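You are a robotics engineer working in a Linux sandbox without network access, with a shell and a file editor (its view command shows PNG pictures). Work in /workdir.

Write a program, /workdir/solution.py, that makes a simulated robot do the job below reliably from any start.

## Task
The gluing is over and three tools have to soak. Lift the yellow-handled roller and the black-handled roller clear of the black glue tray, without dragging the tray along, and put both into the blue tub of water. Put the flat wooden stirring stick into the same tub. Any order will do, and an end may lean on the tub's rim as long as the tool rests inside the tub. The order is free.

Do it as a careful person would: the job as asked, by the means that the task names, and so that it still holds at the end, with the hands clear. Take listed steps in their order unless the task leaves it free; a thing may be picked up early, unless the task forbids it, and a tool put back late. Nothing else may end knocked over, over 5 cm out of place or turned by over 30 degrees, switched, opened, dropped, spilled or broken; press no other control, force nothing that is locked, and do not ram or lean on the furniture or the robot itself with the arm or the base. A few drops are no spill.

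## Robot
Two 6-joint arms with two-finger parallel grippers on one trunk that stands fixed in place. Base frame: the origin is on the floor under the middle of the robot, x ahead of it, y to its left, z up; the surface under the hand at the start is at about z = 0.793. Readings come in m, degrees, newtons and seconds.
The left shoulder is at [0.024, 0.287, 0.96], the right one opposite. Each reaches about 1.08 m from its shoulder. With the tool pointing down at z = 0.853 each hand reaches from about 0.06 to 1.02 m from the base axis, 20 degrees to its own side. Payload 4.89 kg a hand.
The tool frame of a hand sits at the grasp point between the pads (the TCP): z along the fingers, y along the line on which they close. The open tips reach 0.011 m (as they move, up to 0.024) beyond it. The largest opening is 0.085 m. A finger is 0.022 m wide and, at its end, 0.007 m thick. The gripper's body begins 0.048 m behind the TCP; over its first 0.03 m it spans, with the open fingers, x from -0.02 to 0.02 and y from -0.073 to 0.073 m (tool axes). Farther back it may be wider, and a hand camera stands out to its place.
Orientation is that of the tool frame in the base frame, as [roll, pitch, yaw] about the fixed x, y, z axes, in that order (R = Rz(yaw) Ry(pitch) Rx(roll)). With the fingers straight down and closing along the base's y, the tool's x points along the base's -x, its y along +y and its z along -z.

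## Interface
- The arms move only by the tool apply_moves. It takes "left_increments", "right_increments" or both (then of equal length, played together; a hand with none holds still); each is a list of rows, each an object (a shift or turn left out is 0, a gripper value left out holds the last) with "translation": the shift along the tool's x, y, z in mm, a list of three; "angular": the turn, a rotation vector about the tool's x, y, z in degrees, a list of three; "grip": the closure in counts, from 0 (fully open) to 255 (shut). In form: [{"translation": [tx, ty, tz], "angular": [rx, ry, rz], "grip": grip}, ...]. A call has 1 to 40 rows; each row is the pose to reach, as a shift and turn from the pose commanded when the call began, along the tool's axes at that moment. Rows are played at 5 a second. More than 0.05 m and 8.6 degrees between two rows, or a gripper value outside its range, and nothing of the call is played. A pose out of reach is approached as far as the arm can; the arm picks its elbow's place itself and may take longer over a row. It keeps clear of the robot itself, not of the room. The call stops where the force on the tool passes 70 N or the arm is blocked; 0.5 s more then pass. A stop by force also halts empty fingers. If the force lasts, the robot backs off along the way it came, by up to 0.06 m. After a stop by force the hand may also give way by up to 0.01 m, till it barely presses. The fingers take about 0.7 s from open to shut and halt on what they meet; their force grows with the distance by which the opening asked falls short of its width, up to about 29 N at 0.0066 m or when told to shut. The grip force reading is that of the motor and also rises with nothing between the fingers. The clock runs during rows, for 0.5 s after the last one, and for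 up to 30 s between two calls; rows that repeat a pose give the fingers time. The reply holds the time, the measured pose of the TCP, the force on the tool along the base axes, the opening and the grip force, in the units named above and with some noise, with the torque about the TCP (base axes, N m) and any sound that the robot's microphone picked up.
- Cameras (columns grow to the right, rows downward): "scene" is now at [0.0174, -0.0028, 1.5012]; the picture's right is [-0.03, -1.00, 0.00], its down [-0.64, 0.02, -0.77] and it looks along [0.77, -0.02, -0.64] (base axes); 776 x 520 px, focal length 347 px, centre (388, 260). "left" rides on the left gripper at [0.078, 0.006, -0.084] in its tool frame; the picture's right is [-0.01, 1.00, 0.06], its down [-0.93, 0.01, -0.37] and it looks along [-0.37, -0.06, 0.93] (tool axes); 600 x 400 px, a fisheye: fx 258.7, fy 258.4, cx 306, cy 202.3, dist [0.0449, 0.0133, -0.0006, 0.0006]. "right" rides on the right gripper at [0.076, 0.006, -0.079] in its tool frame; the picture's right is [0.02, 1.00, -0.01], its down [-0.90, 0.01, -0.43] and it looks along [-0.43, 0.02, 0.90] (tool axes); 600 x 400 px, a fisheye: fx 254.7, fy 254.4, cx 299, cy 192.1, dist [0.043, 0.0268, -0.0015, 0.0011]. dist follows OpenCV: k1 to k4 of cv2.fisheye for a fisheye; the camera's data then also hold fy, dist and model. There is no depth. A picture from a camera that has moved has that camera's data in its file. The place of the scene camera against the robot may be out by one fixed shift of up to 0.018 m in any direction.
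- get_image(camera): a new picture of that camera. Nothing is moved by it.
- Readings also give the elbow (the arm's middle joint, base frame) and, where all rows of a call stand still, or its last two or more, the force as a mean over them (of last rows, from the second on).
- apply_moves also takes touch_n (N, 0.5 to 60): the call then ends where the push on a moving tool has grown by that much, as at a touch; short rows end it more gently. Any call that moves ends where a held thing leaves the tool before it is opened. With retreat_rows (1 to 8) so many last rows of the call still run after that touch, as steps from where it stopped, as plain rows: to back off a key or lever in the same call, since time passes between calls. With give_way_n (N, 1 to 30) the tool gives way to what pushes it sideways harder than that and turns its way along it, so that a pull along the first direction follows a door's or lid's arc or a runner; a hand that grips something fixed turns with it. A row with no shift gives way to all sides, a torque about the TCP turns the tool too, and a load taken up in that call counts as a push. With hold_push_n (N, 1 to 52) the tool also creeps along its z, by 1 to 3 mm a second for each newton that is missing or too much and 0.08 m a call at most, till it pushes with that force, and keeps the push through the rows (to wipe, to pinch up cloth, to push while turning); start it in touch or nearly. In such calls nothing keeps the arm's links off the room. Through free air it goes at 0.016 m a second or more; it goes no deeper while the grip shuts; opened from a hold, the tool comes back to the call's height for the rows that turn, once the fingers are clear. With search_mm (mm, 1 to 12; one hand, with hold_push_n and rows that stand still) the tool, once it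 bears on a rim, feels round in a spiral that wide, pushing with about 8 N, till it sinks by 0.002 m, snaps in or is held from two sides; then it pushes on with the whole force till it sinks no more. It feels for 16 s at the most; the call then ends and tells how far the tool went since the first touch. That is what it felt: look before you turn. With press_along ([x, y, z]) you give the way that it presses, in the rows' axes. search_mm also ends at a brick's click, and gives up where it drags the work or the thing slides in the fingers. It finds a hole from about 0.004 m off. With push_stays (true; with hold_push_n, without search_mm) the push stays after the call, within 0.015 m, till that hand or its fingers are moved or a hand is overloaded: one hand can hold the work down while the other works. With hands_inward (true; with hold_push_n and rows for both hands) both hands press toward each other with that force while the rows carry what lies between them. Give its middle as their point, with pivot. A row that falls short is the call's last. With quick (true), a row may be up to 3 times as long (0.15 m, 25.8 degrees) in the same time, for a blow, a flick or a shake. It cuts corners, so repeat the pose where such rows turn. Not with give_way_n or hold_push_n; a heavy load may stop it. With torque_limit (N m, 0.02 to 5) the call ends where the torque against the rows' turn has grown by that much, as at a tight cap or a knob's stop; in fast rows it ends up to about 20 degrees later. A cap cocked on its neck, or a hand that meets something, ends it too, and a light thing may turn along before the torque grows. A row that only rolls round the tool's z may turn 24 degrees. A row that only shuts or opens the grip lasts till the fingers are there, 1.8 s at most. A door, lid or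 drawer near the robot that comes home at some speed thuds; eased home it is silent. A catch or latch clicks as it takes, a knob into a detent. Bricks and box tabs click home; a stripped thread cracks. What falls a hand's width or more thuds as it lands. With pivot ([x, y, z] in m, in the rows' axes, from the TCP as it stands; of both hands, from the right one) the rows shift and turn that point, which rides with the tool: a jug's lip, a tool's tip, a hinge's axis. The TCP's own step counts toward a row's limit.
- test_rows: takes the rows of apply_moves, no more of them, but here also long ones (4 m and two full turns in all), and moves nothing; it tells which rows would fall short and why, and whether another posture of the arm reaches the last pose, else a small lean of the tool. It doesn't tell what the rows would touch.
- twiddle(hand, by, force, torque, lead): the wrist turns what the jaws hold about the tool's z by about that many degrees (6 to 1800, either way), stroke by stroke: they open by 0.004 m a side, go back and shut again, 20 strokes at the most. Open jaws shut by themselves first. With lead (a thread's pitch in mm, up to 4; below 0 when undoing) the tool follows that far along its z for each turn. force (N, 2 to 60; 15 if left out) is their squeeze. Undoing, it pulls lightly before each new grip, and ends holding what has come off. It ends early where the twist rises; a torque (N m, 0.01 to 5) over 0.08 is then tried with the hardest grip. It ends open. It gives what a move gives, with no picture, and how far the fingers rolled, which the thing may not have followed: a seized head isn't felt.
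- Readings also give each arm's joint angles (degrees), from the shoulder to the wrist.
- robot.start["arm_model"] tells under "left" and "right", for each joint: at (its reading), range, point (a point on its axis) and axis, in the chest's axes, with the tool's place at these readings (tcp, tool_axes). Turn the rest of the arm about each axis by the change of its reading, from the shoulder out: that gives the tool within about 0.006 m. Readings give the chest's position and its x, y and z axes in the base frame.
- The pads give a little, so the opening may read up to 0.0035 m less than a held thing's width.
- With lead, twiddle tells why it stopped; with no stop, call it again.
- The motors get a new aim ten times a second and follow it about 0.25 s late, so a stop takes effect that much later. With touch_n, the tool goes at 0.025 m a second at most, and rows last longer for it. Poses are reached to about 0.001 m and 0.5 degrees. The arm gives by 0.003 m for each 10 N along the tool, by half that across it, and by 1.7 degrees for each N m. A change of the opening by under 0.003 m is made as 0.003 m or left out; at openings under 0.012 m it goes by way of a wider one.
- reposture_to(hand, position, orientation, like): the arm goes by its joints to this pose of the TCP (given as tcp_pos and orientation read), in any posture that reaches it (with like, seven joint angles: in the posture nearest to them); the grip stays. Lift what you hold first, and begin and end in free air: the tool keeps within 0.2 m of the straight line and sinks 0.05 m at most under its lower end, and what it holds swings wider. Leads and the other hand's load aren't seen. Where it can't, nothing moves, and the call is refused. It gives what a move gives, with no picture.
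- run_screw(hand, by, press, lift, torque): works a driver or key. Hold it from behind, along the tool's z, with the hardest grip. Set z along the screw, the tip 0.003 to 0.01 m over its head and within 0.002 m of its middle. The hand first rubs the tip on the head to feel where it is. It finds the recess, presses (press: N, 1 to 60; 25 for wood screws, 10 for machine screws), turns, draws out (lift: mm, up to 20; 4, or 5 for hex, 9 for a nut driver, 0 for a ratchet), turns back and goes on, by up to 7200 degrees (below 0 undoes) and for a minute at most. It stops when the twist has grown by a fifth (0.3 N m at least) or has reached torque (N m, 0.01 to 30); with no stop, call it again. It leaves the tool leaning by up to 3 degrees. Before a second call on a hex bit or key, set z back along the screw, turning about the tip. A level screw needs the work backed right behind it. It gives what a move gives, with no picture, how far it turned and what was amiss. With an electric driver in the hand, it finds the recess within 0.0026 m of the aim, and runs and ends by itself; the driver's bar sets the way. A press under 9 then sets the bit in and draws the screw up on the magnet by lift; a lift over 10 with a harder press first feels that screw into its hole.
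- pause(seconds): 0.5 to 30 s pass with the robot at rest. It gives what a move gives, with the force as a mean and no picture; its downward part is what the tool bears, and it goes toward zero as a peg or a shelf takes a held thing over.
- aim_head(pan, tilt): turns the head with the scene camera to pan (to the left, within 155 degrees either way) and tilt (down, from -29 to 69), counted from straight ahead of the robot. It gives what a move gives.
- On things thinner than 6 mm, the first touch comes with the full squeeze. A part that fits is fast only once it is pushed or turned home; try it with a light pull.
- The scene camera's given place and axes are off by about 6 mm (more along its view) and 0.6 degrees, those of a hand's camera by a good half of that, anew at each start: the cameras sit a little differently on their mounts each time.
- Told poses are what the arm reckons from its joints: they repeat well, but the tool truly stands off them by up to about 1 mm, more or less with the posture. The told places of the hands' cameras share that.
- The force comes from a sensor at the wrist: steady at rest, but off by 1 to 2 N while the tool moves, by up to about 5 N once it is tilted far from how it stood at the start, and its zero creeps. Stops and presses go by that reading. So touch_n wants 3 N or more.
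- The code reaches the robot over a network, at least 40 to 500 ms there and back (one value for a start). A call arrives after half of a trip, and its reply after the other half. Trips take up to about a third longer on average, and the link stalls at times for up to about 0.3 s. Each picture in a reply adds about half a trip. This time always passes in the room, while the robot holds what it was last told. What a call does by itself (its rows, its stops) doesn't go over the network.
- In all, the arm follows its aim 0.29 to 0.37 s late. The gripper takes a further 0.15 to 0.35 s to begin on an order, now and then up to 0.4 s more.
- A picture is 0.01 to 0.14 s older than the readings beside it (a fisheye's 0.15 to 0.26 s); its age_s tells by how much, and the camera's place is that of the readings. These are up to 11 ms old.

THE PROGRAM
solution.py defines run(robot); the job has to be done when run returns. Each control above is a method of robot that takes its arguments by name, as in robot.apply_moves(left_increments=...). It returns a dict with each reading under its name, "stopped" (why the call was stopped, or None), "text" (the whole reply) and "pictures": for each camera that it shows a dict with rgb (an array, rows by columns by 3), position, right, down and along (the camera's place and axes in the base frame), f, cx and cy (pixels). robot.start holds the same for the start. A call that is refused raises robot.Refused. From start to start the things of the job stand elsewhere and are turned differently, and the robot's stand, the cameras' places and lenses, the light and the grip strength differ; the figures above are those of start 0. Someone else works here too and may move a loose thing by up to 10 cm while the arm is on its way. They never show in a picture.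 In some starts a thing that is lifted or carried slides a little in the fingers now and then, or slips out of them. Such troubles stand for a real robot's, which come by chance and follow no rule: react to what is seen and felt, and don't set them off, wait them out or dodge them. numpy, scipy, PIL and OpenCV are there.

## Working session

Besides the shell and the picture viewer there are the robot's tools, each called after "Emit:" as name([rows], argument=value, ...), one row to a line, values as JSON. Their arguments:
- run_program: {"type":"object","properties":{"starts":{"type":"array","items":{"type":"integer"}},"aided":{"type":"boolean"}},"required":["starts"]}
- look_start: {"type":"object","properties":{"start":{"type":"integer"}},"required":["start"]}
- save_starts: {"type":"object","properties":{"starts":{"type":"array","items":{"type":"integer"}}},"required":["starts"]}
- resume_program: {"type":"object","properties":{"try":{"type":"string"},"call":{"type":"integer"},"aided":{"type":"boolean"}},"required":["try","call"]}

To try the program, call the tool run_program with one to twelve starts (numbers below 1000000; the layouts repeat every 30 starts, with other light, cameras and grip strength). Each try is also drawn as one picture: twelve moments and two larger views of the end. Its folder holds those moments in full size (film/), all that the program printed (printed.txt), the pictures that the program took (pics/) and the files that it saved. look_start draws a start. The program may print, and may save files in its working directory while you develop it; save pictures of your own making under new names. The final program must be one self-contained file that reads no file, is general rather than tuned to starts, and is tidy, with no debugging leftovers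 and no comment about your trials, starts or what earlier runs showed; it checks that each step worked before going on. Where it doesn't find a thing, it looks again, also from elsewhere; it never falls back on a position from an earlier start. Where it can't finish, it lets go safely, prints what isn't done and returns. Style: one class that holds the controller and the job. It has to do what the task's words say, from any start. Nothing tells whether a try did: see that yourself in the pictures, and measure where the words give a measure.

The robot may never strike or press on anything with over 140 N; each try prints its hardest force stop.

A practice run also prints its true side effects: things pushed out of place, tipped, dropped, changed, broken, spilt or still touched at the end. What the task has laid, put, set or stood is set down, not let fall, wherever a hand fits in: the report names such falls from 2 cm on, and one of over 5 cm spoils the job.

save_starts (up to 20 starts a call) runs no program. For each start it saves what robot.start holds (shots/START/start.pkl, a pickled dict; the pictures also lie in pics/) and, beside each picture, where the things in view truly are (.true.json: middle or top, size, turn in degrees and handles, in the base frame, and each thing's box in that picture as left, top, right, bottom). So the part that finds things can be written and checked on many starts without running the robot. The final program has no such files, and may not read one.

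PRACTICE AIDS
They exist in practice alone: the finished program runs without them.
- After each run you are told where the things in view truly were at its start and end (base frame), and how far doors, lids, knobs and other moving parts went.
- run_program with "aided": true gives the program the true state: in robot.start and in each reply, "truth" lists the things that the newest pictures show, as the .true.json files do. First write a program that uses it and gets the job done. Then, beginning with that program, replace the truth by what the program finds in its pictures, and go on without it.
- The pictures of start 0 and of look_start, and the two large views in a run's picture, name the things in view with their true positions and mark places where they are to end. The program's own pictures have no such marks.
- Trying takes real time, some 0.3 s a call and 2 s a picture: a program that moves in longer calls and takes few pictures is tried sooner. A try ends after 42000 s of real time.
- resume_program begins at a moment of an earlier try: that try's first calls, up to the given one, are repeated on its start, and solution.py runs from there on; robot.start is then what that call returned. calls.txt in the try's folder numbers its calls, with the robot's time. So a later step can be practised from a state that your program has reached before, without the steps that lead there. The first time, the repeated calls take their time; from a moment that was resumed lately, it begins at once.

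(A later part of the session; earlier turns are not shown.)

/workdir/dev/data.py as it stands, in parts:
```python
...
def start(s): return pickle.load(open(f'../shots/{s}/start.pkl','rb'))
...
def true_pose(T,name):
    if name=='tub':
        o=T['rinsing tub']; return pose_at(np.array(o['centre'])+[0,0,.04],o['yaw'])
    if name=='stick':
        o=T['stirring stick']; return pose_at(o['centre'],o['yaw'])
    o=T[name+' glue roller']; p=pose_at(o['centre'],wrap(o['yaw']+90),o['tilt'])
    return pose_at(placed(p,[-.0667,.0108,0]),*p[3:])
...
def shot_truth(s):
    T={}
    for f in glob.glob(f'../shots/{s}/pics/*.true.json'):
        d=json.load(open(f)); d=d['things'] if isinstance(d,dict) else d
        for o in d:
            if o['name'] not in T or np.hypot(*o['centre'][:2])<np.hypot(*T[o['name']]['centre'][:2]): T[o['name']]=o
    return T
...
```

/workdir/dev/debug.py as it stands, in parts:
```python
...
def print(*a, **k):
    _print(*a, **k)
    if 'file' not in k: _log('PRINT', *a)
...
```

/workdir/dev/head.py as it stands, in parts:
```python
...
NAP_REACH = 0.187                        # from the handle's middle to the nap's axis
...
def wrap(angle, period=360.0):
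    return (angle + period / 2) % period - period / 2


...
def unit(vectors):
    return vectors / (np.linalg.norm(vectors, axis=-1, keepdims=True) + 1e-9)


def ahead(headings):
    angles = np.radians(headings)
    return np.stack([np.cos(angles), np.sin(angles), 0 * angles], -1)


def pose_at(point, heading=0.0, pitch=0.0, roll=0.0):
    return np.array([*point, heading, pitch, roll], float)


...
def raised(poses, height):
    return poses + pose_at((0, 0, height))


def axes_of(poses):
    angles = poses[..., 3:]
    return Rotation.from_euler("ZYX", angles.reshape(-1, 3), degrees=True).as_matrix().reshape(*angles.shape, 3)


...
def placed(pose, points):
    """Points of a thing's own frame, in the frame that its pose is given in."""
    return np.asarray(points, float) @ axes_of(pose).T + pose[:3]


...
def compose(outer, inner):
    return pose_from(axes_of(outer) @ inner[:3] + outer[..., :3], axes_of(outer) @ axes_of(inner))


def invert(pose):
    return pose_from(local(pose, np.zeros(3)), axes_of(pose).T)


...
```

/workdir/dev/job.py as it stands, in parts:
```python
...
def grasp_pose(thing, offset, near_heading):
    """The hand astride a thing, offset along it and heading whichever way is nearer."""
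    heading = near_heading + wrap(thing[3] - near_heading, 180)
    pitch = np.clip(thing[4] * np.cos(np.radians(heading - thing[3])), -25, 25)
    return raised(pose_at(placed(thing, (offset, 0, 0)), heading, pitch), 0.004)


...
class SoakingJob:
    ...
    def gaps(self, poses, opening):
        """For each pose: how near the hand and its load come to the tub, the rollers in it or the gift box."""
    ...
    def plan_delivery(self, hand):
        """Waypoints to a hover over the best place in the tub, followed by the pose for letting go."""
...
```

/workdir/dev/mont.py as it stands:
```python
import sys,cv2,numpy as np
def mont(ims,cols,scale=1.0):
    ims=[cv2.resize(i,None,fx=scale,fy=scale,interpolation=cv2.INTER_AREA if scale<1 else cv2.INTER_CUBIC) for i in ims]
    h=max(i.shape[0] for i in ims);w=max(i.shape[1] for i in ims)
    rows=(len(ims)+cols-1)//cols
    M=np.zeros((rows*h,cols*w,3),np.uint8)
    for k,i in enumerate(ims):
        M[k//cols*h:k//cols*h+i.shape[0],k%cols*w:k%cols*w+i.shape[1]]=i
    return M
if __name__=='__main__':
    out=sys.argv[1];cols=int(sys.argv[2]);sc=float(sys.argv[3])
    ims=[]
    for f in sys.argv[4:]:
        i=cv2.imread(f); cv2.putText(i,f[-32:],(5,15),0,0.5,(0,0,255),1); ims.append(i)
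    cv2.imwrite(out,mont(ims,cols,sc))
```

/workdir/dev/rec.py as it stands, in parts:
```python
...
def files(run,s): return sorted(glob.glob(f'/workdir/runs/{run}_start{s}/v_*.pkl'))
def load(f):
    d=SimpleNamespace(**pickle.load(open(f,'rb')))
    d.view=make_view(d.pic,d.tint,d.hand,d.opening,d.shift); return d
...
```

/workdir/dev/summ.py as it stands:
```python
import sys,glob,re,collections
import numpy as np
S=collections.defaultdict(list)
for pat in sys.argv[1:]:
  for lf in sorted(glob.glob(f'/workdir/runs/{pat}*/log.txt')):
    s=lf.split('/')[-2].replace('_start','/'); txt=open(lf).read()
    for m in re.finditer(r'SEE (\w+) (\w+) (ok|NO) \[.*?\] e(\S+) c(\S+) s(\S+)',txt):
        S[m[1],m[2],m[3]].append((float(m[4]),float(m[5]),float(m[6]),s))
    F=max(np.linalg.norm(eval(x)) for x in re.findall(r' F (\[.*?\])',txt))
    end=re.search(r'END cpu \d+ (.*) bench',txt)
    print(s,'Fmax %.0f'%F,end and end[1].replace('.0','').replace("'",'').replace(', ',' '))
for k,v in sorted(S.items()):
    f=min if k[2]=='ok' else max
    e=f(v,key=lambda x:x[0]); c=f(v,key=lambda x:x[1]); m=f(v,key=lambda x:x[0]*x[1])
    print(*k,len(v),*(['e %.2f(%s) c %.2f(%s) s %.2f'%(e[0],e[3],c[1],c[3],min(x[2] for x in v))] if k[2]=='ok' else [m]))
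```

```bash
cd /workdir && ls runs/021_start48 | grep -v '^v_'; sed -E 's/ +/ /g' runs/021_start48/log.txt | grep -v picture | cut -c1-150 | awk '/ test /{n++; if(n>3) next} !/ test /{if(n>3) print "   ... tests:", n; n=0} {print}' | tail -n 34; cd dev; python3 summ.py 021 | head -12
```

```text
calls.txt
film
film.png
log.txt
pics
printed.txt
solution.py
 SEE refit yellow ok [724.6 219.5 851.4 -0.8 2.2 3.1] e0.88 c1.00 s1.00 err [ 1.1 -0.5 2.1 0.2 0.2]
89 t218 l 2 [699.2 220.2 993.9 -0.7 1.6 0.1] F [-0.8, 0.9, -0.6] w42.4 
90 t220 l 5 [699.2 220.1 901. -0.7 2.4 0.1] F [-0.3, 0.4, -0.4] w42.4 
 SEE refit yellow ok [724.4 219.2 851.4 -0.4 2.2 3.1] e0.86 c0.94 s0.79 err [ 0.8 -0.8 2.1 0.6 0.2]
92 t222 l 3 [699. 219. 890. -0.7 2.4 0.1] F [-0.7, 0.4, -0.9] w42.4 
93 t227 l 19 [700.1 218.7 856.1 -0.4 2.1 -0.2] F [-0.6, 0.4, -0.9] w42.4 
94 t229 l 2 [700.1 218.6 856.2 -0.4 2. -0.2] F [-0.4, 0.2, -0.9] w17.2 
95 t231 l 9 [699.9 219. 881.2 -0.4 2.1 -0.2] F [-0.2, 0.7, -1.2] w17.2 true-in-hand [23.7 -6. -0.1]
 SEE watch_load yellow ok [25.9 -0.1 -7.4 0.1 -0.6 3.2] e0.92 c0.77 s0.32 
 SEE watch_tub tub ok [500.3 47. 875. -25.2 0. 0. ] e0.78 c0.80 s0.46 err [-1.7 0. 1. -0.2 0. ]
98 test left hand would fall short: row 6, 7, 8, 9 (row 6: joint 6 at its end (1 is at the shoulder); short by 0.033 m
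99 test left hand would fall short: row 6, 7, 8, 9 (row 6: joint 6 at its end (1 is at the shoulder); short by 0.007 m
100 test left hand would fall short: row 6, 7, 8, 9 (row 6: joint 6 at its end (1 is at the shoulder); short by 0.017 m
   ... tests: 8
107 t245 l 34 [596.6 -94.2 968.3 140. 0.7 -0.1] F [-0.4, 0.1, -1.2] w17.2 true-in-hand [24.5 -5.8 0.3]
 SEE watch_load yellow ok [26.7 -0.7 -8.1 -0.1 -1.1 3.4] e0.91 c1.00 s0.32 
 SEE watch_tub tub ok [502.5 46.4 875. -25.5 0. 0. ] e0.77 c0.76 s0.53 err [ 0.5 -0.6 1. -0.5 0. ]
110 test left hand would fall short: row 3, 4, 5, 6, 7 (row 3: joint 6 at its end (1 is at the shoulder); short by 0.00
111 test left hand would fall short: row 6, 7, 8, 9, 10, 11 (row 6: joint 6 at its end (1 is at the shoulder); short by
113 t251 l 3 [596.5 -94. 970. 140. 1.1 0.2] F [-0.5, 0.3, -1.3] w17.2 true-in-hand [24.4 -5.4 -0.1]
114 t255 l 5 [587.2 -87. 919.3 140.4 18.5 0. ] F [0.0, 0.4, -1.5] w17.2 true-in-hand [25.6 -5.9 -0.5]
115 t258 l 14 [587.4 -86.1 903.5 139.9 18.4 0. ] F [0.1, 0.4, -0.9] w17.2 TOUCH true-in-hand [25.1 -6.3 -0.4]
116 t260 l 2 [587.4 -86.3 903.8 139.9 18.4 0. ] F [-0.1, 0.3, -0.3] w47.6 true-in-hand [53.2 5.6 11.4]
117 t262 l 7 [587. -86.3 943.9 139.9 18.4 0. ] F [-0.5, 0.1, -0.9] w47.6 
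118 t264 l 7 [ 586.8 -86.6 1124. 139.9 0.3 -0.1] F [-0.1, 1.1, -1.1] w47.6 
119 t266 l 2 [ 586.8 -86.7 1124. 139.9 0.4 -0.1] F [0.1, 1.1, -1.0] w85.2 
120 t272 l 25 [ 511.3 46.8 1045.9 0.2 0.3 0.1] F [-0.1, -0.1, -0.6] w85.2 
 SEE inspect_tub tub ok [501. 45.7 875.7 -25.3 0. 0. ] e0.85 c0.92 s0.70 err [-1. -0.3 1.7 -0.3 0. ]
 SEE contents black ok [417.7 102. 879.9 -24.2 14.9 7.7] e0.90 c1.00 s0.93 err [ 0.2 -0.9 -4.5 0.8 -1.1]
 SEE contents yellow ok [554.4 -58.9 875.4 127.1 22.6 62.6] e0.75 c0.93 s1.00 err [ 10.3 -1.3 -15.9 5.1 -5.4]
 SEE contents stick ok [511.3 49.3 827.8 -72. -3.6 0. ] e0.88 c0.91 s0.73 err [-0.7 1.3 -1.2 -1. -5.6]
122 t281 l 18 [ 480.4 620.1 1124.3 0.2 -0.2 0.2] F [-0.2, 0.1, -0.3] w85.2 
PRINT All three tools are in the tub.
END cpu 48 {'black': [-99.0, 15.0, 4.0, 1.0, 15.0, 8.0], 'yellow': [93.0, -72.0, -0.0, 152.0, 23.0, 63.0], 'stick': [8.0, 8.0, -48.0, -47.0, -4.0, -0.
021/100 Fmax 7 {black: [102 -18 7 -177 15 24] yellow: [-101 48 12 -8 17 26] stick: [14 11 -51 42 8 0]}
021/102 Fmax 4 {black: [-100 12 9 2 16 4] yellow: [101 -70 9 169 18 11] stick: [1 2 -45 51 4 -0]}
021/103 Fmax 10 {black: [-100 11 8 4 15 10] yellow: [102 -39 9 180 18 25] stick: [11 0 -50 46 7 0]}
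021/109 Fmax 5 {black: [-107 13 11 0 15 4] yellow: [104 -40 9 179 16 33] stick: [0 4 -50 49 18 0]}
021/18 Fmax 4 {black: [-110 14 8 1 16 7] yellow: [99 40 7 -157 13 142] stick: [-2 -3 -48 -40 -1 -0]}
021/32 Fmax 6 {black: [106 -15 6 -180 17 -0] yellow: [-106 65 11 -11 16 29] stick: [10 5 -56 -133 7 0]}
021/35 Fmax 12 {black: [104 -14 8 179 15 5] yellow: [-108 44 11 -1 16 38] stick: [-4 13 -52 -140 -8 0]}
021/45 Fmax 6 {black: [-99 11 9 3 16 11] yellow: [103 -43 8 180 18 17] stick: [6 -1 -51 49 10 0]}
021/48 Fmax 5 {black: [-99 15 4 1 15 8] yellow: [93 -72 -0 152 23 63] stick: [8 8 -48 -47 -4 -0]}
021/64 Fmax 6 {black: [-100 16 9 3 13 15] yellow: [-100 -77 5 41 15 -5] stick: [-24 -6 -46 137 2 0]}
021/95 Fmax 5 {black: [100 63 10 -159 16 15] yellow: [-101 31 10 -7 16 21] stick: [-10 -12 -47 -127 14 0]}
021/98 Fmax 7 {black: [-105 15 -1 0 14 8] yellow: [104 -38 7 -179 15 33] stick: [2 -7 -45 -36 2 0]}
```

```bash
cd /workdir && ls runs/021_start48/film runs/021_start48/pics | tr '\n' ' '; tail -3 runs/021_start48/calls.txt | cut -c1-200; cat runs/021_start48/printed.txt; grep -rl "does not stay" runs/*/ --include=*.txt | head; cd dev; python3 - <<'E'
from rec import *
for f in files('021',48)[-4:]:
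    d=pickle.load(open(f,'rb')); print(f[-20:])
    for k in ('yellow glue roller','stirring stick','black glue roller','rinsing tub'):
        o=d['truth'][k]; print('  ',k,{a:o[a] for a in o if a not in('name','box')})
E
```

```text
runs/021_start48/film: 00_0s.png 01_19s.png 02_46s.png 03_63s.png 04_83s.png 05_101s.png 06_124s.png 07_153s.png 08_179s.png 09_220s.png 10_246s.png 11_281s.png  runs/021_start48/pics: 000_left.json 000_left.png 000_right.json 000_right.png 000_scene.json 000_scene.png 003_left.json 003_left.png 006_left.json 006_left.png 010_right.json 010_right.png 012_right.json 012_right.png 015_scene.json 015_scene.png 018_right.json 018_right.png 019_scene.json 019_scene.png 022_right.json 022_right.png 026_right.json 026_right.png 028_right.json 028_right.png 032_right.json 032_right.png 048_right.json 048_right.png 049_scene.json 049_scene.png 053_right.json 053_right.png 054_scene.json 054_scene.png 068_left.json 068_left.png 071_left.json 071_left.png 074_left.json 074_left.png 077_left.json 077_left.png 080_left.json 080_left.png 086_left.json 086_left.png 087_scene.json 087_scene.png 090_left.json 090_left.png 091_scene.json 091_scene.png 102_left.json 102_left.png 105_left.json 105_left.png 108_left.json 108_left.png 110_left.json 110_left.png 114_left.json 114_left.png 120_left.json 120_left.png 121_scene.json 121_scene.png 133_left.json 133_left.png 134_scene.json 134_scene.png 147_left.json 147_left.png 120 272.2 s apply_moves
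121 272.4 s get_image
122 281.2 s apply_moves
All three tools are in the tub.
rt48/v_097_scene.pkl
   yellow glue roller {'centre': [0.79, 0.208, 0.872], 'size': [0.062, 0.247, 0.018], 'yaw': -90.0, 'tilt': 2, 'foot_top_z': [0.859, 0.885]}
   stirring stick {'centre': [0.499, 0.046, 0.828], 'size': [0.19, 0.018, 0.004], 'yaw': 118.0, 'tilt': 0, 'foot_top_z': [0.826, 0.83]}
   black glue roller {'centre': [0.471, 0.067, 0.866], 'size': [0.112, 0.247, 0.018], 'yaw': -115.0, 'tilt': 16, 'foot_top_z': [0.819, 0.912]}
   rinsing tub {'centre': [0.502, 0.047, 0.834], 'size': [0.2, 0.16, 0.08], 'yaw': -25.0, 'tilt': 0, 'foot_top_z': [0.794, 0.874]}
art48/v_108_left.pkl
   yellow glue roller {'centre': [0.534, -0.027, 0.961], 'size': [0.062, 0.247, 0.018], 'yaw': 50.0, 'tilt': 0, 'foot_top_z': [0.952, 0.971]}
   stirring stick {'centre': [0.499, 0.046, 0.828], 'size': [0.19, 0.018, 0.004], 'yaw': 118.0, 'tilt': 0, 'foot_top_z': [0.826, 0.83]}
   black glue roller {'centre': [0.471, 0.067, 0.866], 'size': [0.112, 0.247, 0.018], 'yaw': -115.0, 'tilt': 16, 'foot_top_z': [0.819, 0.912]}
   rinsing tub {'centre': [0.502, 0.047, 0.834], 'size': [0.2, 0.16, 0.08], 'yaw': -25.0, 'tilt': 0, 'foot_top_z': [0.794, 0.874]}
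rt48/v_109_scene.pkl
   yellow glue roller {'centre': [0.534, -0.027, 0.962], 'size': [0.062, 0.247, 0.018], 'yaw': 50.0, 'tilt': 0, 'foot_top_z': [0.952, 0.971]}
   stirring stick {'centre': [0.499, 0.046, 0.828], 'size': [0.19, 0.018, 0.004], 'yaw': 118.0, 'tilt': 0, 'foot_top_z': [0.826, 0.83]}
   black glue roller {'centre': [0.471, 0.067, 0.866], 'size': [0.112, 0.247, 0.018], 'yaw': -115.0, 'tilt': 16, 'foot_top_z': [0.819, 0.912]}
   rinsing tub {'centre': [0.502, 0.047, 0.834], 'size': [0.2, 0.16, 0.08], 'yaw': -25.0, 'tilt': 0, 'foot_top_z': [0.794, 0.874]}
art48/v_121_left.pkl
   yellow glue roller {'centre': [0.522, -0.002, 0.86], 'size': [0.062, 0.247, 0.018], 'yaw': 32.0, 'tilt': 28, 'foot_top_z': [0.807, 0.912]}
   stirring stick {'centre': [0.512, 0.048, 0.829], 'size': [0.19, 0.018, 0.004], 'yaw': 109.0, 'tilt': 2, 'foot_top_z': [0.826, 0.831]}
   black glue roller {'centre': [0.471, 0.066, 0.866], 'size': [0.112, 0.247, 0.018], 'yaw': -115.0, 'tilt': 16, 'foot_top_z': [0.82, 0.912]}
   rinsing tub {'centre': [0.502, 0.046, 0.834], 'size': [0.2, 0.16, 0.08], 'yaw': -25.0, 'tilt': 0, 'foot_top_z': [0.794, 0.874]}
```

```bash
cd /workdir && cat > solution.py <<'E'
def run(robot):
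    for k in range(12):
        r = robot.get_image(camera="scene")
        print("%.0f" % r["time_s"], *[(o["name"][:3], [round(1000*c) for c in o["centre"]], o["yaw"], o["tilt"], round(1000*o["foot_top_z"][0])) for o in r["truth"] if o["name"] in ("yellow glue roller", "stirring stick")])
        robot.pause(seconds=0.5 if k < 7 else 5)
E
```

```text
(no output)
```

Emit:
resume_program(try="021_start48", call=122, aided=true)

```text
start 48: the program crashed; ended at 282 s after 1 calls; force stops 0; side effects: stirring stick was let fall 3 cm into its place; picture: runs/022_start48/film.png
truly, at the start (base frame, m): yellow glue roller middle [0.79, 0.208, 0.847], turned -91.0 degrees; rinsing tub middle [0.502, 0.047, 0.834], turned -25.0 degrees; black glue roller middle [0.791, 0.302, 0.847], turned -91.0 degrees; stirring stick middle [0.537, -0.363, 0.796], turned 154.0 degrees; plain gift box middle [0.843, -0.288, 0.93], turned -92.0 degrees; orange squeegee middle [0.741, -0.044, 0.797], turned -84.0 degrees; steel spacing ruler middle [0.847, -0.115, 0.795], turned -2.0 degrees; paper strip middle [0.847, 0.035, 0.795], its own corners [[0.682, 0.026, 0.795], [1.012, 0.019, 0.795], [1.012, 0.044, 0.795], [0.682, 0.051, 0.795]], 100% lying open; stationery drawer middle [0.581, -0.018, 0.696], slid to 0.0 (shut 0.0, open 0.3); paper strip middle [0.848, 0.069, 0.795], its own corners [[0.683, 0.062, 0.795], [1.012, 0.051, 0.795], [1.013, 0.076, 0.795], [0.683, 0.087, 0.795]], 100% lying open; rubber stamp middle [0.711, -0.494, 0.833], turned -92.0 degrees
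truly, at the end (base frame, m): yellow glue roller middle [0.522, 0.0, 0.859], turned 31.0 degrees; rinsing tub middle [0.502, 0.046, 0.834], turned -25.0 degrees; black glue roller middle [0.471, 0.066, 0.866], turned -115.0 degrees; stirring stick middle [0.514, 0.047, 0.829], turned 109.0 degrees; paper scrap middle [0.452, 0.615, 0.798], its own corners [[0.463, 0.626, 0.798], [0.438, 0.621, 0.797], [0.442, 0.604, 0.797], [0.467, 0.609, 0.798]], 100% lying open; spray bottle trigger middle [0.813, -0.739, 1.02], turned to -0.0 degrees (shut 0.0, open 20.0); order card middle [0.698, -0.614, 0.795], turned -89.0 degrees; cardboard glue board middle [0.71, 0.623, 0.799], turned -92.0 degrees; rubber stamp middle [0.711, -0.494, 0.833], turned -92.0 degrees; order card middle [0.694, -0.749, 0.795], turned -96.0 degrees; ribbon drawer middle [0.566, -0.53, 0.696], slid to 0.0 (shut 0.0, open 0.3); tool drawer middle [0.597, 0.544, 0.696], slid to 0.0 (shut 0.0, open 0.3)
truly, parts that move: stationery drawer slides from 0 (shut) to 300 (open) mm: 0 at the start, 0 to 0 on the way, 0 at the end; tool drawer slides from 0 (shut) to 300 (open) mm: 0 at the start, 0 to 0 on the way, 0 at the end; spray bottle trigger turns from 0 (shut) to 20 (open) degrees: -0 at the start, -0 to -0 on the way, -0 at the end; ribbon drawer slides from 0 (shut) to 300 (open) mm: 0 at the start, 0 to 0 on the way, 0 at the end; top drawer unit drawer slides from 0 (shut) to 455 (open) mm: 0 at the start, 0 to 0 on the way, 0 at the end; roller nap turns from 0 (shut) to 360 (open) degrees: -1.5 at the start, -11.7 to -1.5 on the way, -11.6 at the end; roller nap turns from 0 (shut) to 360 (open) degrees: -1.6 at the start, -1.7 to -1.6 on the way, -1.7 at the end; roller nap turns from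 0 (shut) to 360 (open) degrees: -1.5 at the start, -1.5 to -1.5 on the way, -1.5 at the end
Traceback (most recent call last):
  File "solution.py", line 4, in run
    print("%.0f" % r["time_s"], *[(o["name"][:3], [round(1000*c) for c in o["centre"]], o["yaw"], o["tilt"], round(1000*o["foot_top_z"][0])) for o in r["truth"] if o["name"] in ("yellow glue roller", "stirring stick")])
                   ~^^^^^^^^^^
KeyError: 'time_s'
```

```bash
cd /workdir && cat > solution.py <<'E'
def run(robot):
    for k in range(12):
        r = robot.get_image(camera="scene")
        t = robot.pause(seconds=1 if k < 5 else 6)["time_s"]
        print("%.0f" % t, *[(o["name"][:3], [round(1000*c) for c in o["centre"]], o["yaw"], o["tilt"], round(1000*o["foot_top_z"][0])) for o in r["truth"] if o["name"] in ("yellow glue roller", "stirring stick")])
E
```

```text
(no output)
```

Emit:
resume_program(try="021_start48", call=122, aided=true)

```text
start 48: the program ran to its end; ended at 343 s after 24 calls; force stops 0; side effects: stirring stick was let fall 3 cm into its place; picture: runs/023_start48/film.png
truly, at the start (base frame, m): yellow glue roller middle [0.79, 0.208, 0.847], turned -91.0 degrees; rinsing tub middle [0.502, 0.047, 0.834], turned -25.0 degrees; black glue roller middle [0.791, 0.302, 0.847], turned -91.0 degrees; stirring stick middle [0.537, -0.363, 0.796], turned 154.0 degrees; plain gift box middle [0.843, -0.288, 0.93], turned -92.0 degrees; orange squeegee middle [0.741, -0.044, 0.797], turned -84.0 degrees; steel spacing ruler middle [0.847, -0.115, 0.795], turned -2.0 degrees; paper strip middle [0.847, 0.035, 0.795], its own corners [[0.682, 0.026, 0.795], [1.012, 0.019, 0.795], [1.012, 0.044, 0.795], [0.682, 0.051, 0.795]], 100%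 lying open; stationery drawer middle [0.581, -0.018, 0.696], slid to 0.0 (shut 0.0, open 0.3); paper strip middle [0.848, 0.069, 0.795], its own corners [[0.683, 0.062, 0.795], [1.012, 0.051, 0.795], [1.013, 0.076, 0.795], [0.683, 0.087, 0.795]], 100% lying open; rubber stamp middle [0.711, -0.494, 0.833], turned -92.0 degrees
truly, at the end (base frame, m): yellow glue roller middle [0.522, 0.013, 0.856], turned 23.0 degrees; rinsing tub middle [0.502, 0.046, 0.834], turned -25.0 degrees; black glue roller middle [0.471, 0.066, 0.866], turned -115.0 degrees; stirring stick middle [0.525, 0.039, 0.829], turned 106.0 degrees; paper scrap middle [0.452, 0.615, 0.798], its own corners [[0.463, 0.626, 0.798], [0.438, 0.621, 0.797], [0.442, 0.604, 0.797], [0.467, 0.609, 0.798]], 100% lying open; spray bottle trigger middle [0.813, -0.739, 1.02], turned to -0.0 degrees (shut 0.0, open 20.0); order card middle [0.698, -0.614, 0.795], turned -89.0 degrees; cardboard glue board middle [0.71, 0.623, 0.799], turned -92.0 degrees; rubber stamp middle [0.711, -0.494, 0.833], turned -92.0 degrees; order card middle [0.694, -0.749, 0.795], turned -96.0 degrees; ribbon drawer middle [0.566, -0.53, 0.696], slid to 0.0 (shut 0.0, open 0.3); tool drawer middle [0.597, 0.544, 0.696], slid to 0.0 (shut 0.0, open 0.3)
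truly, parts that move: stationery drawer slides from 0 (shut) to 300 (open) mm: 0 at the start, 0 to 0 on the way, 0 at the end; spray bottle trigger turns from 0 (shut) to 20 (open) degrees: -0 at the start, -0 to -0 on the way, -0 at the end; ribbon drawer slides from 0 (shut) to 300 (open) mm: 0 at the start, 0 to 0 on the way, 0 at the end; tool drawer slides from 0 (shut) to 300 (open) mm: 0 at the start, 0 to 0 on the way, 0 at the end
283 ('yel', [522, 0, 859], 31.0, 28, 807) ('sti', [514, 47, 829], 109.0, 2, 826)
286 ('yel', [522, 0, 859], 31.0, 28, 807) ('sti', [515, 46, 829], 109.0, 2, 826)
288 ('yel', [522, 1, 859], 30.0, 28, 807) ('sti', [516, 45, 829], 108.0, 3, 826)
290 ('yel', [522, 2, 859], 30.0, 28, 807) ('sti', [517, 45, 827], 108.0, 3, 824)
292 ('yel', [522, 3, 859], 29.0, 28, 807) ('sti', [518, 44, 828], 108.0, 3, 825)
300 ('yel', [522, 4, 859], 29.0, 28, 807) ('sti', [519, 43, 828], 108.0, 4, 825)
307 ('yel', [522, 6, 858], 28.0, 29, 806) ('sti', [522, 42, 828], 108.0, 4, 825)
314 ('yel', [522, 7, 858], 27.0, 29, 805) ('sti', [523, 41, 829], 108.0, 6, 825)
321 ('yel', [522, 9, 857], 26.0, 30, 804) ('sti', [523, 41, 829], 107.0, 6, 825)
328 ('yel', [522, 10, 857], 25.0, 31, 804) ('sti', [524, 40, 829], 107.0, 6, 825)
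336 ('yel', [522, 11, 857], 24.0, 32, 803) ('sti', [524, 40, 829], 107.0, 6, 825)
343 ('yel', [522, 12, 856], 24.0, 32, 803) ('sti', [524, 39, 829], 107.0, 6, 825)
```

```bash
cd /workdir/dev && cat data.py | head -40; python3 - <<'E'
from rec import *
np.set_printoptions(precision=3,suppress=True,linewidth=160)
for s in range(20):
    print(s,*[np.round(true_pose(s,k)[[0,1,3]],2) for k in ('tub','black','yellow')])
m=start(0)['arm_model']['left']; print(np.array(m['point'])+[0,0,.96],np.array(m['axis']),m['tcp'])
E
```

```text
import glob,pickle,json,re,time
import numpy as np, cv2
import head as H
from head import *
from mont import mont
np.set_printoptions(precision=1,suppress=True,linewidth=170)
def handpose(d,h): return pose_from(np.array(d[h+'_tcp_pos']),Rotation.from_euler('xyz',d[h+'_orientation'],degrees=True).as_matrix()@HAND_TO_TOOL)
def campose(p):
    A=np.column_stack([p['right'],p['down'],p['along']]); return np.array(p['position']),Rotation.from_matrix(A).as_matrix()
def start(s): return pickle.load(open(f'../shots/{s}/start.pkl','rb'))
def hand_from_cam(s,h,p):
    d=start(s); hp=handpose(d,h); e0,A0=campose(d['pictures'][h]); e,A=campose(p)
    R=A@A0.T@axes_of(hp); return pose_from(e-R@local(hp,e0),R)
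OPEN={'stick45':.04,'held':.018,'tub':.018,'pre':.055,'seated':.018}
def rec(s,tag,run='004',k=0):
    fs=sorted(glob.glob(f'../runs/{run}_start{s}/v_*{tag}.pkl'))
    if len(fs)<=k: return None
    f=fs[k]; v=pickle.load(open(f,'rb')); cam=f.split('_')[-2]
    op=([o for t,o in OPEN.items() if tag.endswith(t)]+[FULL_OPENING])[0]
    return SimpleNamespace(pic=v['pic'],truth=v['truth'],cam=cam,hand=None if cam=='scene' else hand_from_cam(s,cam,v['pic']),opening=None if cam=='scene' else op)
def true_pose(T,name):
    if name=='tub':
        o=T['rinsing tub']; return pose_at(np.array(o['centre'])+[0,0,.04],o['yaw'])
    if name=='stick':
        o=T['stirring stick']; return pose_at(o['centre'],o['yaw'])
    o=T[name+' glue roller']; p=pose_at(o['centre'],wrap(o['yaw']+90),o['tilt'])
    return pose_at(placed(p,[-.0667,.0108,0]),*p[3:])
def err(p,t,name):
    d=p-t; d[3]=wrap(d[3],360 if name in NAP_HALF else 180); d[5]=wrap(d[5])
    d[:3]=1000*local(pose_at(t[:3],t[3]),p[:3]) if name!='tub' else d[:3]*1000
    return d
def draw(view,items,sc=1,mask=True):
    im=view.rgb[:,:,::-1].copy()
    if mask: im[view.valid<.5]=im[view.valid<.5]*.7+[0,0,50]
    im=cv2.resize(im.clip(0,255).astype(np.uint8),None,fx=sc,fy=sc,interpolation=cv2.INTER_CUBIC)
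    for name,pose in items:
        st=SHAPES[name].strokes
        pts,f=outline(st,local(pose,view.eye)[None]); pts=pts[0][f[0]&(st[:,16]>0)]
        px=np.stack(project(view,placed(pose,pts)),-1)
        cv2.polylines(im,list((((px+.5)*sc-.5)*16).round().astype(np.int32)),False,(0,255,0),1,cv2.LINE_AA,4)Traceback (most recent call last):
  File "<stdin>", line 4, in <module>
  File "/workdir/dev/data.py", line 23, in true_pose
    o=T['rinsing tub']; return pose_at(np.array(o['centre'])+[0,0,.04],o['yaw'])
      ~^^^^^^^^^^^^^^^
TypeError: 'int' object is not subscriptable
```

```bash
cd /workdir/dev && cat sets.py | head -20; ls ../shots | sort -n | tr '\n' ' '; python3 - <<'E'
from rec import *
import json
np.set_printoptions(precision=3,suppress=True,linewidth=160)
def truth(s):
    T={}
    for f in glob.glob(f'../shots/{s}/pics/*.true.json'):
        j=json.load(open(f)); j=j if isinstance(j,list) else j.get('things',j)
        for o in j: T[o['name']]=o
    return T
for s in list(range(20))+[30,31,60,61]:
    try: T=truth(s); print(s,*[np.round(true_pose(T,k)[[0,1,3]],2) for k in ('tub','black','yellow')])
    except Exception as e: print(s,repr(e))
m=start(0)['arm_model']['left']; print(np.array(m['point'])+[0,0,.96],np.array(m['axis']),m['tcp'])
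E
```

```text
from rec import *
from data import shot_truth
SHOTS=sorted(int(x.split('/')[-1]) for x in glob.glob('/workdir/shots/*'))
def shot(s,cam):
    d=start(s); job=SoakingJob(SimpleNamespace(start=d)); job.picture=lambda c:d['pictures'][c]
    T=shot_truth(s); return SimpleNamespace(view=job.look(cam),truth=T,bench=T['rinsing tub']['foot_top_z'][0],hand=None if cam=='scene' else job.pose(cam))
def stick_cases(kinds=('rec','shot')):
    if 'rec' in kinds:
      for d in pickle.load(open('stickset.pkl','rb')):
        r=SimpleNamespace(**pickle.load(open(d['f'],'rb')))
        yield SimpleNamespace(**d,view=make_view(r.pic,r.tint,r.hand,r.opening,d['shift']))
    if 'shot' in kinds:
      for s in SHOTS:
        for cam in ('scene','right','left'):
            d=shot(s,cam)
            if 'stirring stick' not in d.truth: continue
            t=true_pose(d.truth,'stick'); centre,half=((.65,0),(.3,.62)) if cam=='scene' else (d.hand[:2],(.24,.3))
            seen=judge([d.view],'stick',t).seen
            yield SimpleNamespace(tag=f's{s}_{cam}',view=d.view,bench=d.bench,centre=centre,half=half,cam=cam,true=t,inside=seen>.95 and (abs(t[:2]-centre)<np.array(half)-.015).all())
0 1 2 3 4 5 6 7 8 9 10 11 12 13 14 15 16 17 18 19 60 61 62 63 64 66 67 68 69 70 71 72 73 74 75 76 77 78 79 90 91 92 93 94 95 96 97 98 99 100 101 102 103 104 105 106 107 108 109 120 121 122 123 124 125 126 127 128 129 130 131 132 133 134 135 136 137 138 139 155 0 [   0.6    -0.09 -160.  ] [0.8  0.28 2.  ] [0.8  0.19 2.  ]
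1 [ 0.56  0.14 86.  ] [0.74 0.36 5.  ] [0.75 0.27 6.  ]
2 [   0.58   -0.02 -120.  ] [0.74 0.34 3.  ] [0.74 0.25 3.  ]
3 [ 0.53  0.1  55.  ] [0.73 0.3  0.  ] [0.73 0.21 0.  ]
4 [  0.55  -0.2  -66.  ] [0.75 0.31 4.  ] [0.76 0.22 4.  ]
5 [  0.49   0.08 -98.  ] [  0.74   0.35 -13.  ] [  0.86   0.21 177.  ]
6 [   0.51    0.06 -122.  ] [ 0.76  0.23 -6.  ] [ 0.75  0.13 -6.  ]
7 [  0.52   0.01 -89.  ] [0.73 0.34 2.  ] [ 0.73  0.26 -6.  ]
8 [   0.58    0.22 -179.  ] [0.78 0.38 0.  ] [0.78 0.29 0.  ]
9 [ 0.54  0.23 23.  ] [0.73 0.39 3.  ] [0.74 0.3  3.  ]
10 [ 0.56  0.12 39.  ] [0.74 0.43 3.  ] [0.74 0.33 3.  ]
11 [ 0.58  0.16 56.  ] [0.77 0.31 7.  ] [0.78 0.22 7.  ]
12 [  0.51  -0.15 -55.  ] [ 0.73  0.3  -1.  ] [ 0.73  0.2  -1.  ]
13 [  0.49   0.18 121.  ] [0.65 0.42 8.  ] [0.66 0.33 8.  ]
14 [   0.55    0.01 -108.  ] [0.72 0.35 5.  ] [0.72 0.25 5.  ]
15 [ 0.56  0.1  -7.  ] [0.76 0.35 3.  ] [0.77 0.26 3.  ]
16 [  0.64  -0.07 177.  ] [ 0.8   0.27 -3.  ] [ 0.8   0.17 -3.  ]
17 [ 0.55  0.23 63.  ] [0.76 0.37 2.  ] [0.76 0.27 2.  ]
18 [  0.5    0.05 -25.  ] [ 0.72  0.31 -1.  ] [ 0.72  0.22 -1.  ]
19 [  0.56   0.05 -48.  ] [0.73 0.39 6.  ] [0.74 0.3  6.  ]
30 KeyError('rinsing tub')
31 KeyError('rinsing tub')
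60 [   0.6    -0.09 -160.  ] [0.8  0.28 2.  ] [0.8  0.19 2.  ]
61 [ 0.56  0.14 86.  ] [0.74 0.36 5.  ] [0.75 0.27 6.  ]
[[0.06  0.42  0.96 ]
 [0.025 0.287 0.96 ]
 [0.025 0.287 0.96 ]
 [0.096 0.403 1.383]
 [0.475 0.302 1.377]
 [0.442 0.179 1.377]
 [0.539 0.154 1.277]] [[ 0.     0.    -1.   ]
 [ 0.257  0.966  0.   ]
 [ 0.     0.     0.   ]
 [ 0.257  0.966  0.   ]
 [-0.257 -0.966  0.   ]
 [ 0.966 -0.257 -0.   ]
 [ 0.    -0.     1.   ]] [0.539, 0.1539, 0.1747]
```

```bash
cd /workdir/dev && cp head.py head_021.py && cp job.py job_021.py && cat > t50.py <<'E'
"""offline: how the two rollers get arranged, with an analytic left arm"""
from rec import *
from data import shot_truth
from multiprocessing import Pool
B=np.array([.06,.42,.96])
def arm(p):
    A=axes_of(p); W=p[:3]+.242*A[:,2]-B; r=np.hypot(*W[:2]); f=np.arctan2(W[1],W[0])+np.arcsin(.133/r)
    n=np.array([-np.sin(f),np.cos(f),0]); a=unit(np.cross(n,A[:,2])); P=W-.1*a; P-=n*(P@n)
    j=np.degrees(np.arctan2(np.cross(a,A[:,0])@A[:,2],a@A[:,0])); g=p[3]-np.degrees(f)
    return np.linalg.norm(P),g+wrap(j-g)
class J(SoakingJob):
    tests=0
    def pose(s,h): return s.p.copy()
    def opening(s,h): return .0172
    def joints(s,h): return B[None]
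    def rows(s,h,poses): return dict(poses=poses)
def test_rows(poses):
    J.tests+=1
    return {'left hand would fall short':1} if any(d>.8169 or abs(j)>175.5 for d,j in map(arm,poses)) else {}
def case(k):
    R=np.random.default_rng(k); T=shot_truth(k%20); tub=true_pose(T,'tub')
    if k>=20: tub[3]=R.uniform(-180,180)
    j=J(SimpleNamespace(start={},test_rows=test_rows)); j.last_seen['tub']=tub; j.bench=tub[2]-.08
    o=T['plain gift box']; j.box=pose_at(o['centre'],o['yaw']+90); out=[]; J.tests=0; extra=[]
    for name in ('black','yellow'):
        t=true_pose(T,name); g=grasp_pose(t,-.025,0); j.p=raised(g,.025)
        j.held=SimpleNamespace(name=name,pose=compose(invert(g),t),taken_at=g)
        try:
            for n in range(6):
                *way,hover,goal=j.plan_delivery('left'); ch=hover-j.p; j.p=hover
                if np.linalg.norm(ch[:2])<.03 and abs(ch[3])<12: break
                if n==0: j.held.pose=compose(pose_at((0,0,0),pitch=R.uniform(0,7)*ahead(j.held.pose[3])[0]),j.held.pose)
        except Setback as e: return '%d y%.2f h%.0f %s'%(k,tub[1],wrap(tub[3],180),e)
        gap=j.gaps(np.linspace(hover,raised(goal,.014),15),.0172).min()
        r=compose(invert(tub),compose(goal,j.held.pose)); j.soaking[name]=r+pose_at((0,0,0),roll=7); extra.append((n,gap,arm(hover)[0]))
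    b,y=j.soaking['black'],j.soaking['yellow']; f=pose_at((0,0,0),0 if abs(b[3])<90 else 180); b,y=compose(f,b),compose(f,y)
    nap=lambda p:(placed(p,(NAP_REACH,0,0))[:2]*1e3).round().astype(int)
    s='%d y%.2f h%.0f black %.0f %s yellow %.0f %s gap %.0f n%d%d reach %.3f %.3f tests %d'%(k,tub[1],wrap(tub[3],180),b[3],nap(b),wrap(y[3]-180),nap(y),extra[1][1]*1e3,extra[0][0],extra[1][0],extra[0][2],extra[1][2],J.tests)
    return s if abs(b[3])>1 or abs(wrap(y[3]-180))>6 or extra[1][1]<.004 or J.tests>12 or len(sys.argv)>2 else None
if __name__=='__main__':
    with Pool(2) as p: R=p.map(case,range(int(sys.argv[1])))
    print('\n'.join(r for r in R if r)); print(sum(r is None for r in R),'plain')
E
time python3 t50.py 60
```

```text
multiprocessing.pool.RemoteTraceback: 
"""
Traceback (most recent call last):
  File "/workdir/dev/t50.py", line 24, in case
    o=T['plain gift box']; j.box=pose_at(o['centre'],o['yaw']+90); out=[]; J.tests=0; extra=[]
      ~^^^^^^^^^^^^^^^^^^
KeyError: 'plain gift box'
"""

The above exception was the direct cause of the following exception:

Traceback (most recent call last):
  File "/workdir/dev/t50.py", line 41, in <module>
    with Pool(2) as p: R=p.map(case,range(int(sys.argv[1])))
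                         ~~~~~^^^^^^^^^^^^^^^^^^^^^^^^^^^^^^
KeyError: 'plain gift box'

real	0m5.602s
user	0m7.528s
sys	0m0.711s
```

```bash
cd /workdir/dev && sed -i "s/o=T\['plain gift box'\]; j.box=pose_at(o\['centre'\],o\['yaw'\]+90)/o=T.get('plain gift box'); j.box=o and pose_at(o['centre'],o['yaw']+90)/" t50.py && time OMP_NUM_THREADS=1 python3 t50.py 80
```

```text
1 y0.14 h86 black 0 [68 16] yellow -10 [-68 -40] gap 8 n11 reach 0.480 0.553 tests 4
2 y-0.02 h60 black 0 [68 16] yellow -10 [-68 -32] gap 6 n11 reach 0.615 0.603 tests 4
3 y0.10 h55 black 0 [68 16] yellow -10 [-68 -40] gap 8 n11 reach 0.539 0.470 tests 4
4 y-0.20 h-66 there is no clear way into the tub for the yellow-handled roller
5 y0.08 h82 black 0 [68 16] yellow 30 [-52 -40] gap 4 n11 reach 0.446 0.648 tests 4
6 y0.06 h58 black 0 [68 16] yellow 25 [-56 -40] gap 5 n11 reach 0.535 0.611 tests 4
7 y0.01 h-89 black 0 [68 16] yellow 25 [-56 -40] gap 5 n11 reach 0.480 0.721 tests 4
9 y0.23 h23 black -0 [68 16] yellow 25 [-56 -40] gap 5 n11 reach 0.348 0.547 tests 4
10 y0.12 h39 black -0 [68 16] yellow -10 [-68 -40] gap 8 n11 reach 0.611 0.443 tests 4
11 y0.15 h56 black 0 [68 16] yellow -10 [-68 -40] gap 8 n11 reach 0.566 0.469 tests 4
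12 y-0.15 h-55 there is no clear way into the tub for the yellow-handled roller
14 y0.01 h72 black -0 [68 16] yellow 25 [-56 -40] gap 5 n11 reach 0.550 0.696 tests 4
15 y0.10 h-7 black -0 [68 16] yellow 30 [-52 -40] gap 4 n11 reach 0.385 0.654 tests 4
16 y-0.07 h-3 black 0 [68 16] yellow 25 [-52 -40] gap 5 n11 reach 0.564 0.799 tests 26
17 y0.23 h63 black 0 [68 16] yellow -10 [-68 -40] gap 8 n11 reach 0.522 0.427 tests 4
18 y0.05 h-25 black -0 [68 16] yellow 30 [-52 -40] gap 4 n11 reach 0.373 0.656 tests 4
20 y-0.09 h-79 there is no clear way into the tub for the yellow-handled roller
22 y-0.02 h-48 black 0 [68 16] yellow 30 [-52 -40] gap 4 n11 reach 0.472 0.759 tests 5
23 y0.10 h70 black 0 [68 16] yellow -10 [-68 -40] gap 8 n11 reach 0.506 0.506 tests 4
24 y-0.20 h-61 black 0 [68 16] yellow -135 [16 40] gap 8 n11 reach 0.571 0.581 tests 86
25 y0.08 h58 black 0 [68 16] yellow 30 [-52 -40] gap 4 n11 reach 0.507 0.595 tests 4
26 y0.06 h-3 black -0 [68 16] yellow 30 [-52 -40] gap 4 n11 reach 0.401 0.609 tests 4
27 y0.01 h71 black 0 [68 16] yellow -10 [-68 -40] gap 8 n11 reach 0.533 0.578 tests 4
30 y0.12 h85 black 0 [68 16] yellow 25 [-56 -40] gap 5 n11 reach 0.491 0.643 tests 4
32 y-0.15 h58 black -0 [68 16] yellow -10 [-68 -32] gap 6 n11 reach 0.634 0.668 tests 4
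33 y0.18 h-20 black -0 [68 16] yellow 30 [-52 -40] gap 4 n11 reach 0.291 0.588 tests 4
35 y0.10 h-58 black 0 [68 16] yellow 25 [-56 -40] gap 5 n11 reach 0.409 0.707 tests 6
36 y-0.07 h65 black 0 [68 16] yellow 25 [-56 -40] gap 5 n11 reach 0.682 0.813 tests 4
38 y0.05 h-5 black 0 [68 16] yellow 30 [-52 -40] gap 4 n11 reach 0.397 0.620 tests 4
39 y0.05 h1 black 0 [68 16] yellow 30 [-52 -40] gap 4 n11 reach 0.430 0.644 tests 4
40 y-0.09 h83 black 0 [68 16] yellow -10 [-68 -40] gap 8 n11 reach 0.601 0.734 tests 4
41 y0.14 h-17 black 0 [68 16] yellow 10 [-64 -40] gap 8 n11 reach 0.358 0.661 tests 23
42 y-0.02 h-81 black 0 [68 16] yellow -10 [-68 -40] gap 8 n11 reach 0.517 0.712 tests 4
43 y0.10 h55 black 0 [68 16] yellow -10 [-68 -40] gap 8 n11 reach 0.539 0.469 tests 4
44 y-0.20 h44 black 0 [68 16] yellow -10 [-68 -40] gap 8 n11 reach 0.730 0.687 tests 4
46 y0.06 h-34 black 0 [68 16] yellow -10 [-68 -40] gap 8 n11 reach 0.384 0.679 tests 10
47 y0.01 h87 black 0 [68 16] yellow -10 [-68 -40] gap 8 n11 reach 0.488 0.625 tests 4
48 y0.22 h-40 black -0 [68 16] yellow 15 [-64 -40] gap 7 n11 reach 0.364 0.654 tests 12
49 y0.23 h-49 black 0 [68 16] yellow 25 [-56 -40] gap 5 n11 reach 0.344 0.616 tests 6
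50 y0.12 h-77 black 0 [68 16] yellow -10 [-68 -40] gap 8 n11 reach 0.440 0.609 tests 4
51 y0.15 h-21 black 0 [68 16] yellow -10 [-68 -40] gap 8 n11 reach 0.380 0.683 tests 10
52 y-0.15 h42 black 0 [68 16] yellow -10 [-68 -40] gap 8 n11 reach 0.677 0.617 tests 4
54 y0.01 h80 black 0 [68 16] yellow 25 [-56 -40] gap 5 n11 reach 0.530 0.701 tests 4
56 y-0.07 h81 black 0 [68 16] yellow -10 [-68 -40] gap 8 n11 reach 0.644 0.745 tests 4
57 y0.23 h66 black 0 [68 16] yellow -10 [-68 -40] gap 8 n11 reach 0.509 0.434 tests 4
58 y0.05 h-69 black -0 [68 16] yellow 25 [-56 -40] gap 5 n11 reach 0.391 0.670 tests 4
59 y0.05 h32 black 0 [68 16] yellow 30 [-52 -40] gap 4 n11 reach 0.497 0.575 tests 4
60 y-0.09 h-63 black -0 [68 16] yellow 15 [-64 -40] gap 7 n11 reach 0.547 0.814 tests 12
61 y0.14 h-45 black -0 [68 16] yellow 15 [-64 -40] gap 7 n11 reach 0.371 0.676 tests 12
62 y-0.02 h39 black 0 [68 16] yellow -10 [-68 -40] gap 8 n11 reach 0.671 0.539 tests 4
63 y0.10 h22 black 0 [68 16] yellow 25 [-56 -40] gap 5 n11 reach 0.417 0.572 tests 4
64 y-0.20 h-20 black 0 [68 16] yellow 30 [-48 -40] gap 4 n11 reach 0.580 0.816 tests 32
65 y0.08 h17 black 0 [68 16] yellow -10 [-68 -40] gap 8 n11 reach 0.408 0.651 tests 4
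66 y0.06 h-27 black 0 [68 16] yellow -15 [-60 -32] gap 9 n11 reach 0.365 0.683 tests 16
67 y0.01 h-31 black -0 [68 16] yellow 30 [-52 -40] gap 4 n11 reach 0.422 0.700 tests 4
68 y0.22 h-6 black -0 [68 16] yellow 30 [-52 -40] gap 4 n11 reach 0.340 0.633 tests 4
69 y0.23 h29 black 0 [68 16] yellow -10 [-68 -40] gap 8 n11 reach 0.570 0.340 tests 4
70 y0.12 h-43 black 0 [68 16] yellow 5 [-68 -40] gap 8 n11 reach 0.379 0.676 tests 14
71 y0.15 h-89 black -0 [68 16] yellow 25 [-56 -40] gap 5 n11 reach 0.481 0.662 tests 4
72 y-0.15 h-58 black 0 [68 16] yellow -10 [-68 -40] gap 8 n11 reach 0.520 0.802 tests 6
73 y0.18 h-3 black 0 [68 16] yellow 30 [-52 -40] gap 4 n11 reach 0.310 0.546 tests 4
74 y0.01 h-38 black 0 [68 16] yellow -10 [-68 -40] gap 8 n11 reach 0.425 0.748 tests 8
75 y0.10 h77 black 0 [68 16] yellow 25 [-56 -40] gap 5 n11 reach 0.512 0.653 tests 4
76 y-0.07 h-70 black 0 [68 16] yellow -10 [-68 -40] gap 8 n11 reach 0.560 0.814 tests 4
78 y0.05 h-29 black 0 [68 16] yellow 30 [-52 -40] gap 4 n11 reach 0.354 0.657 tests 4
79 y0.05 h-29 black 0 [68 16] yellow 25 [-52 -40] gap 5 n11 reach 0.418 0.722 tests 5
14 plain
real	1m38.588s
user	2m56.383s
sys	0m12.416s
```

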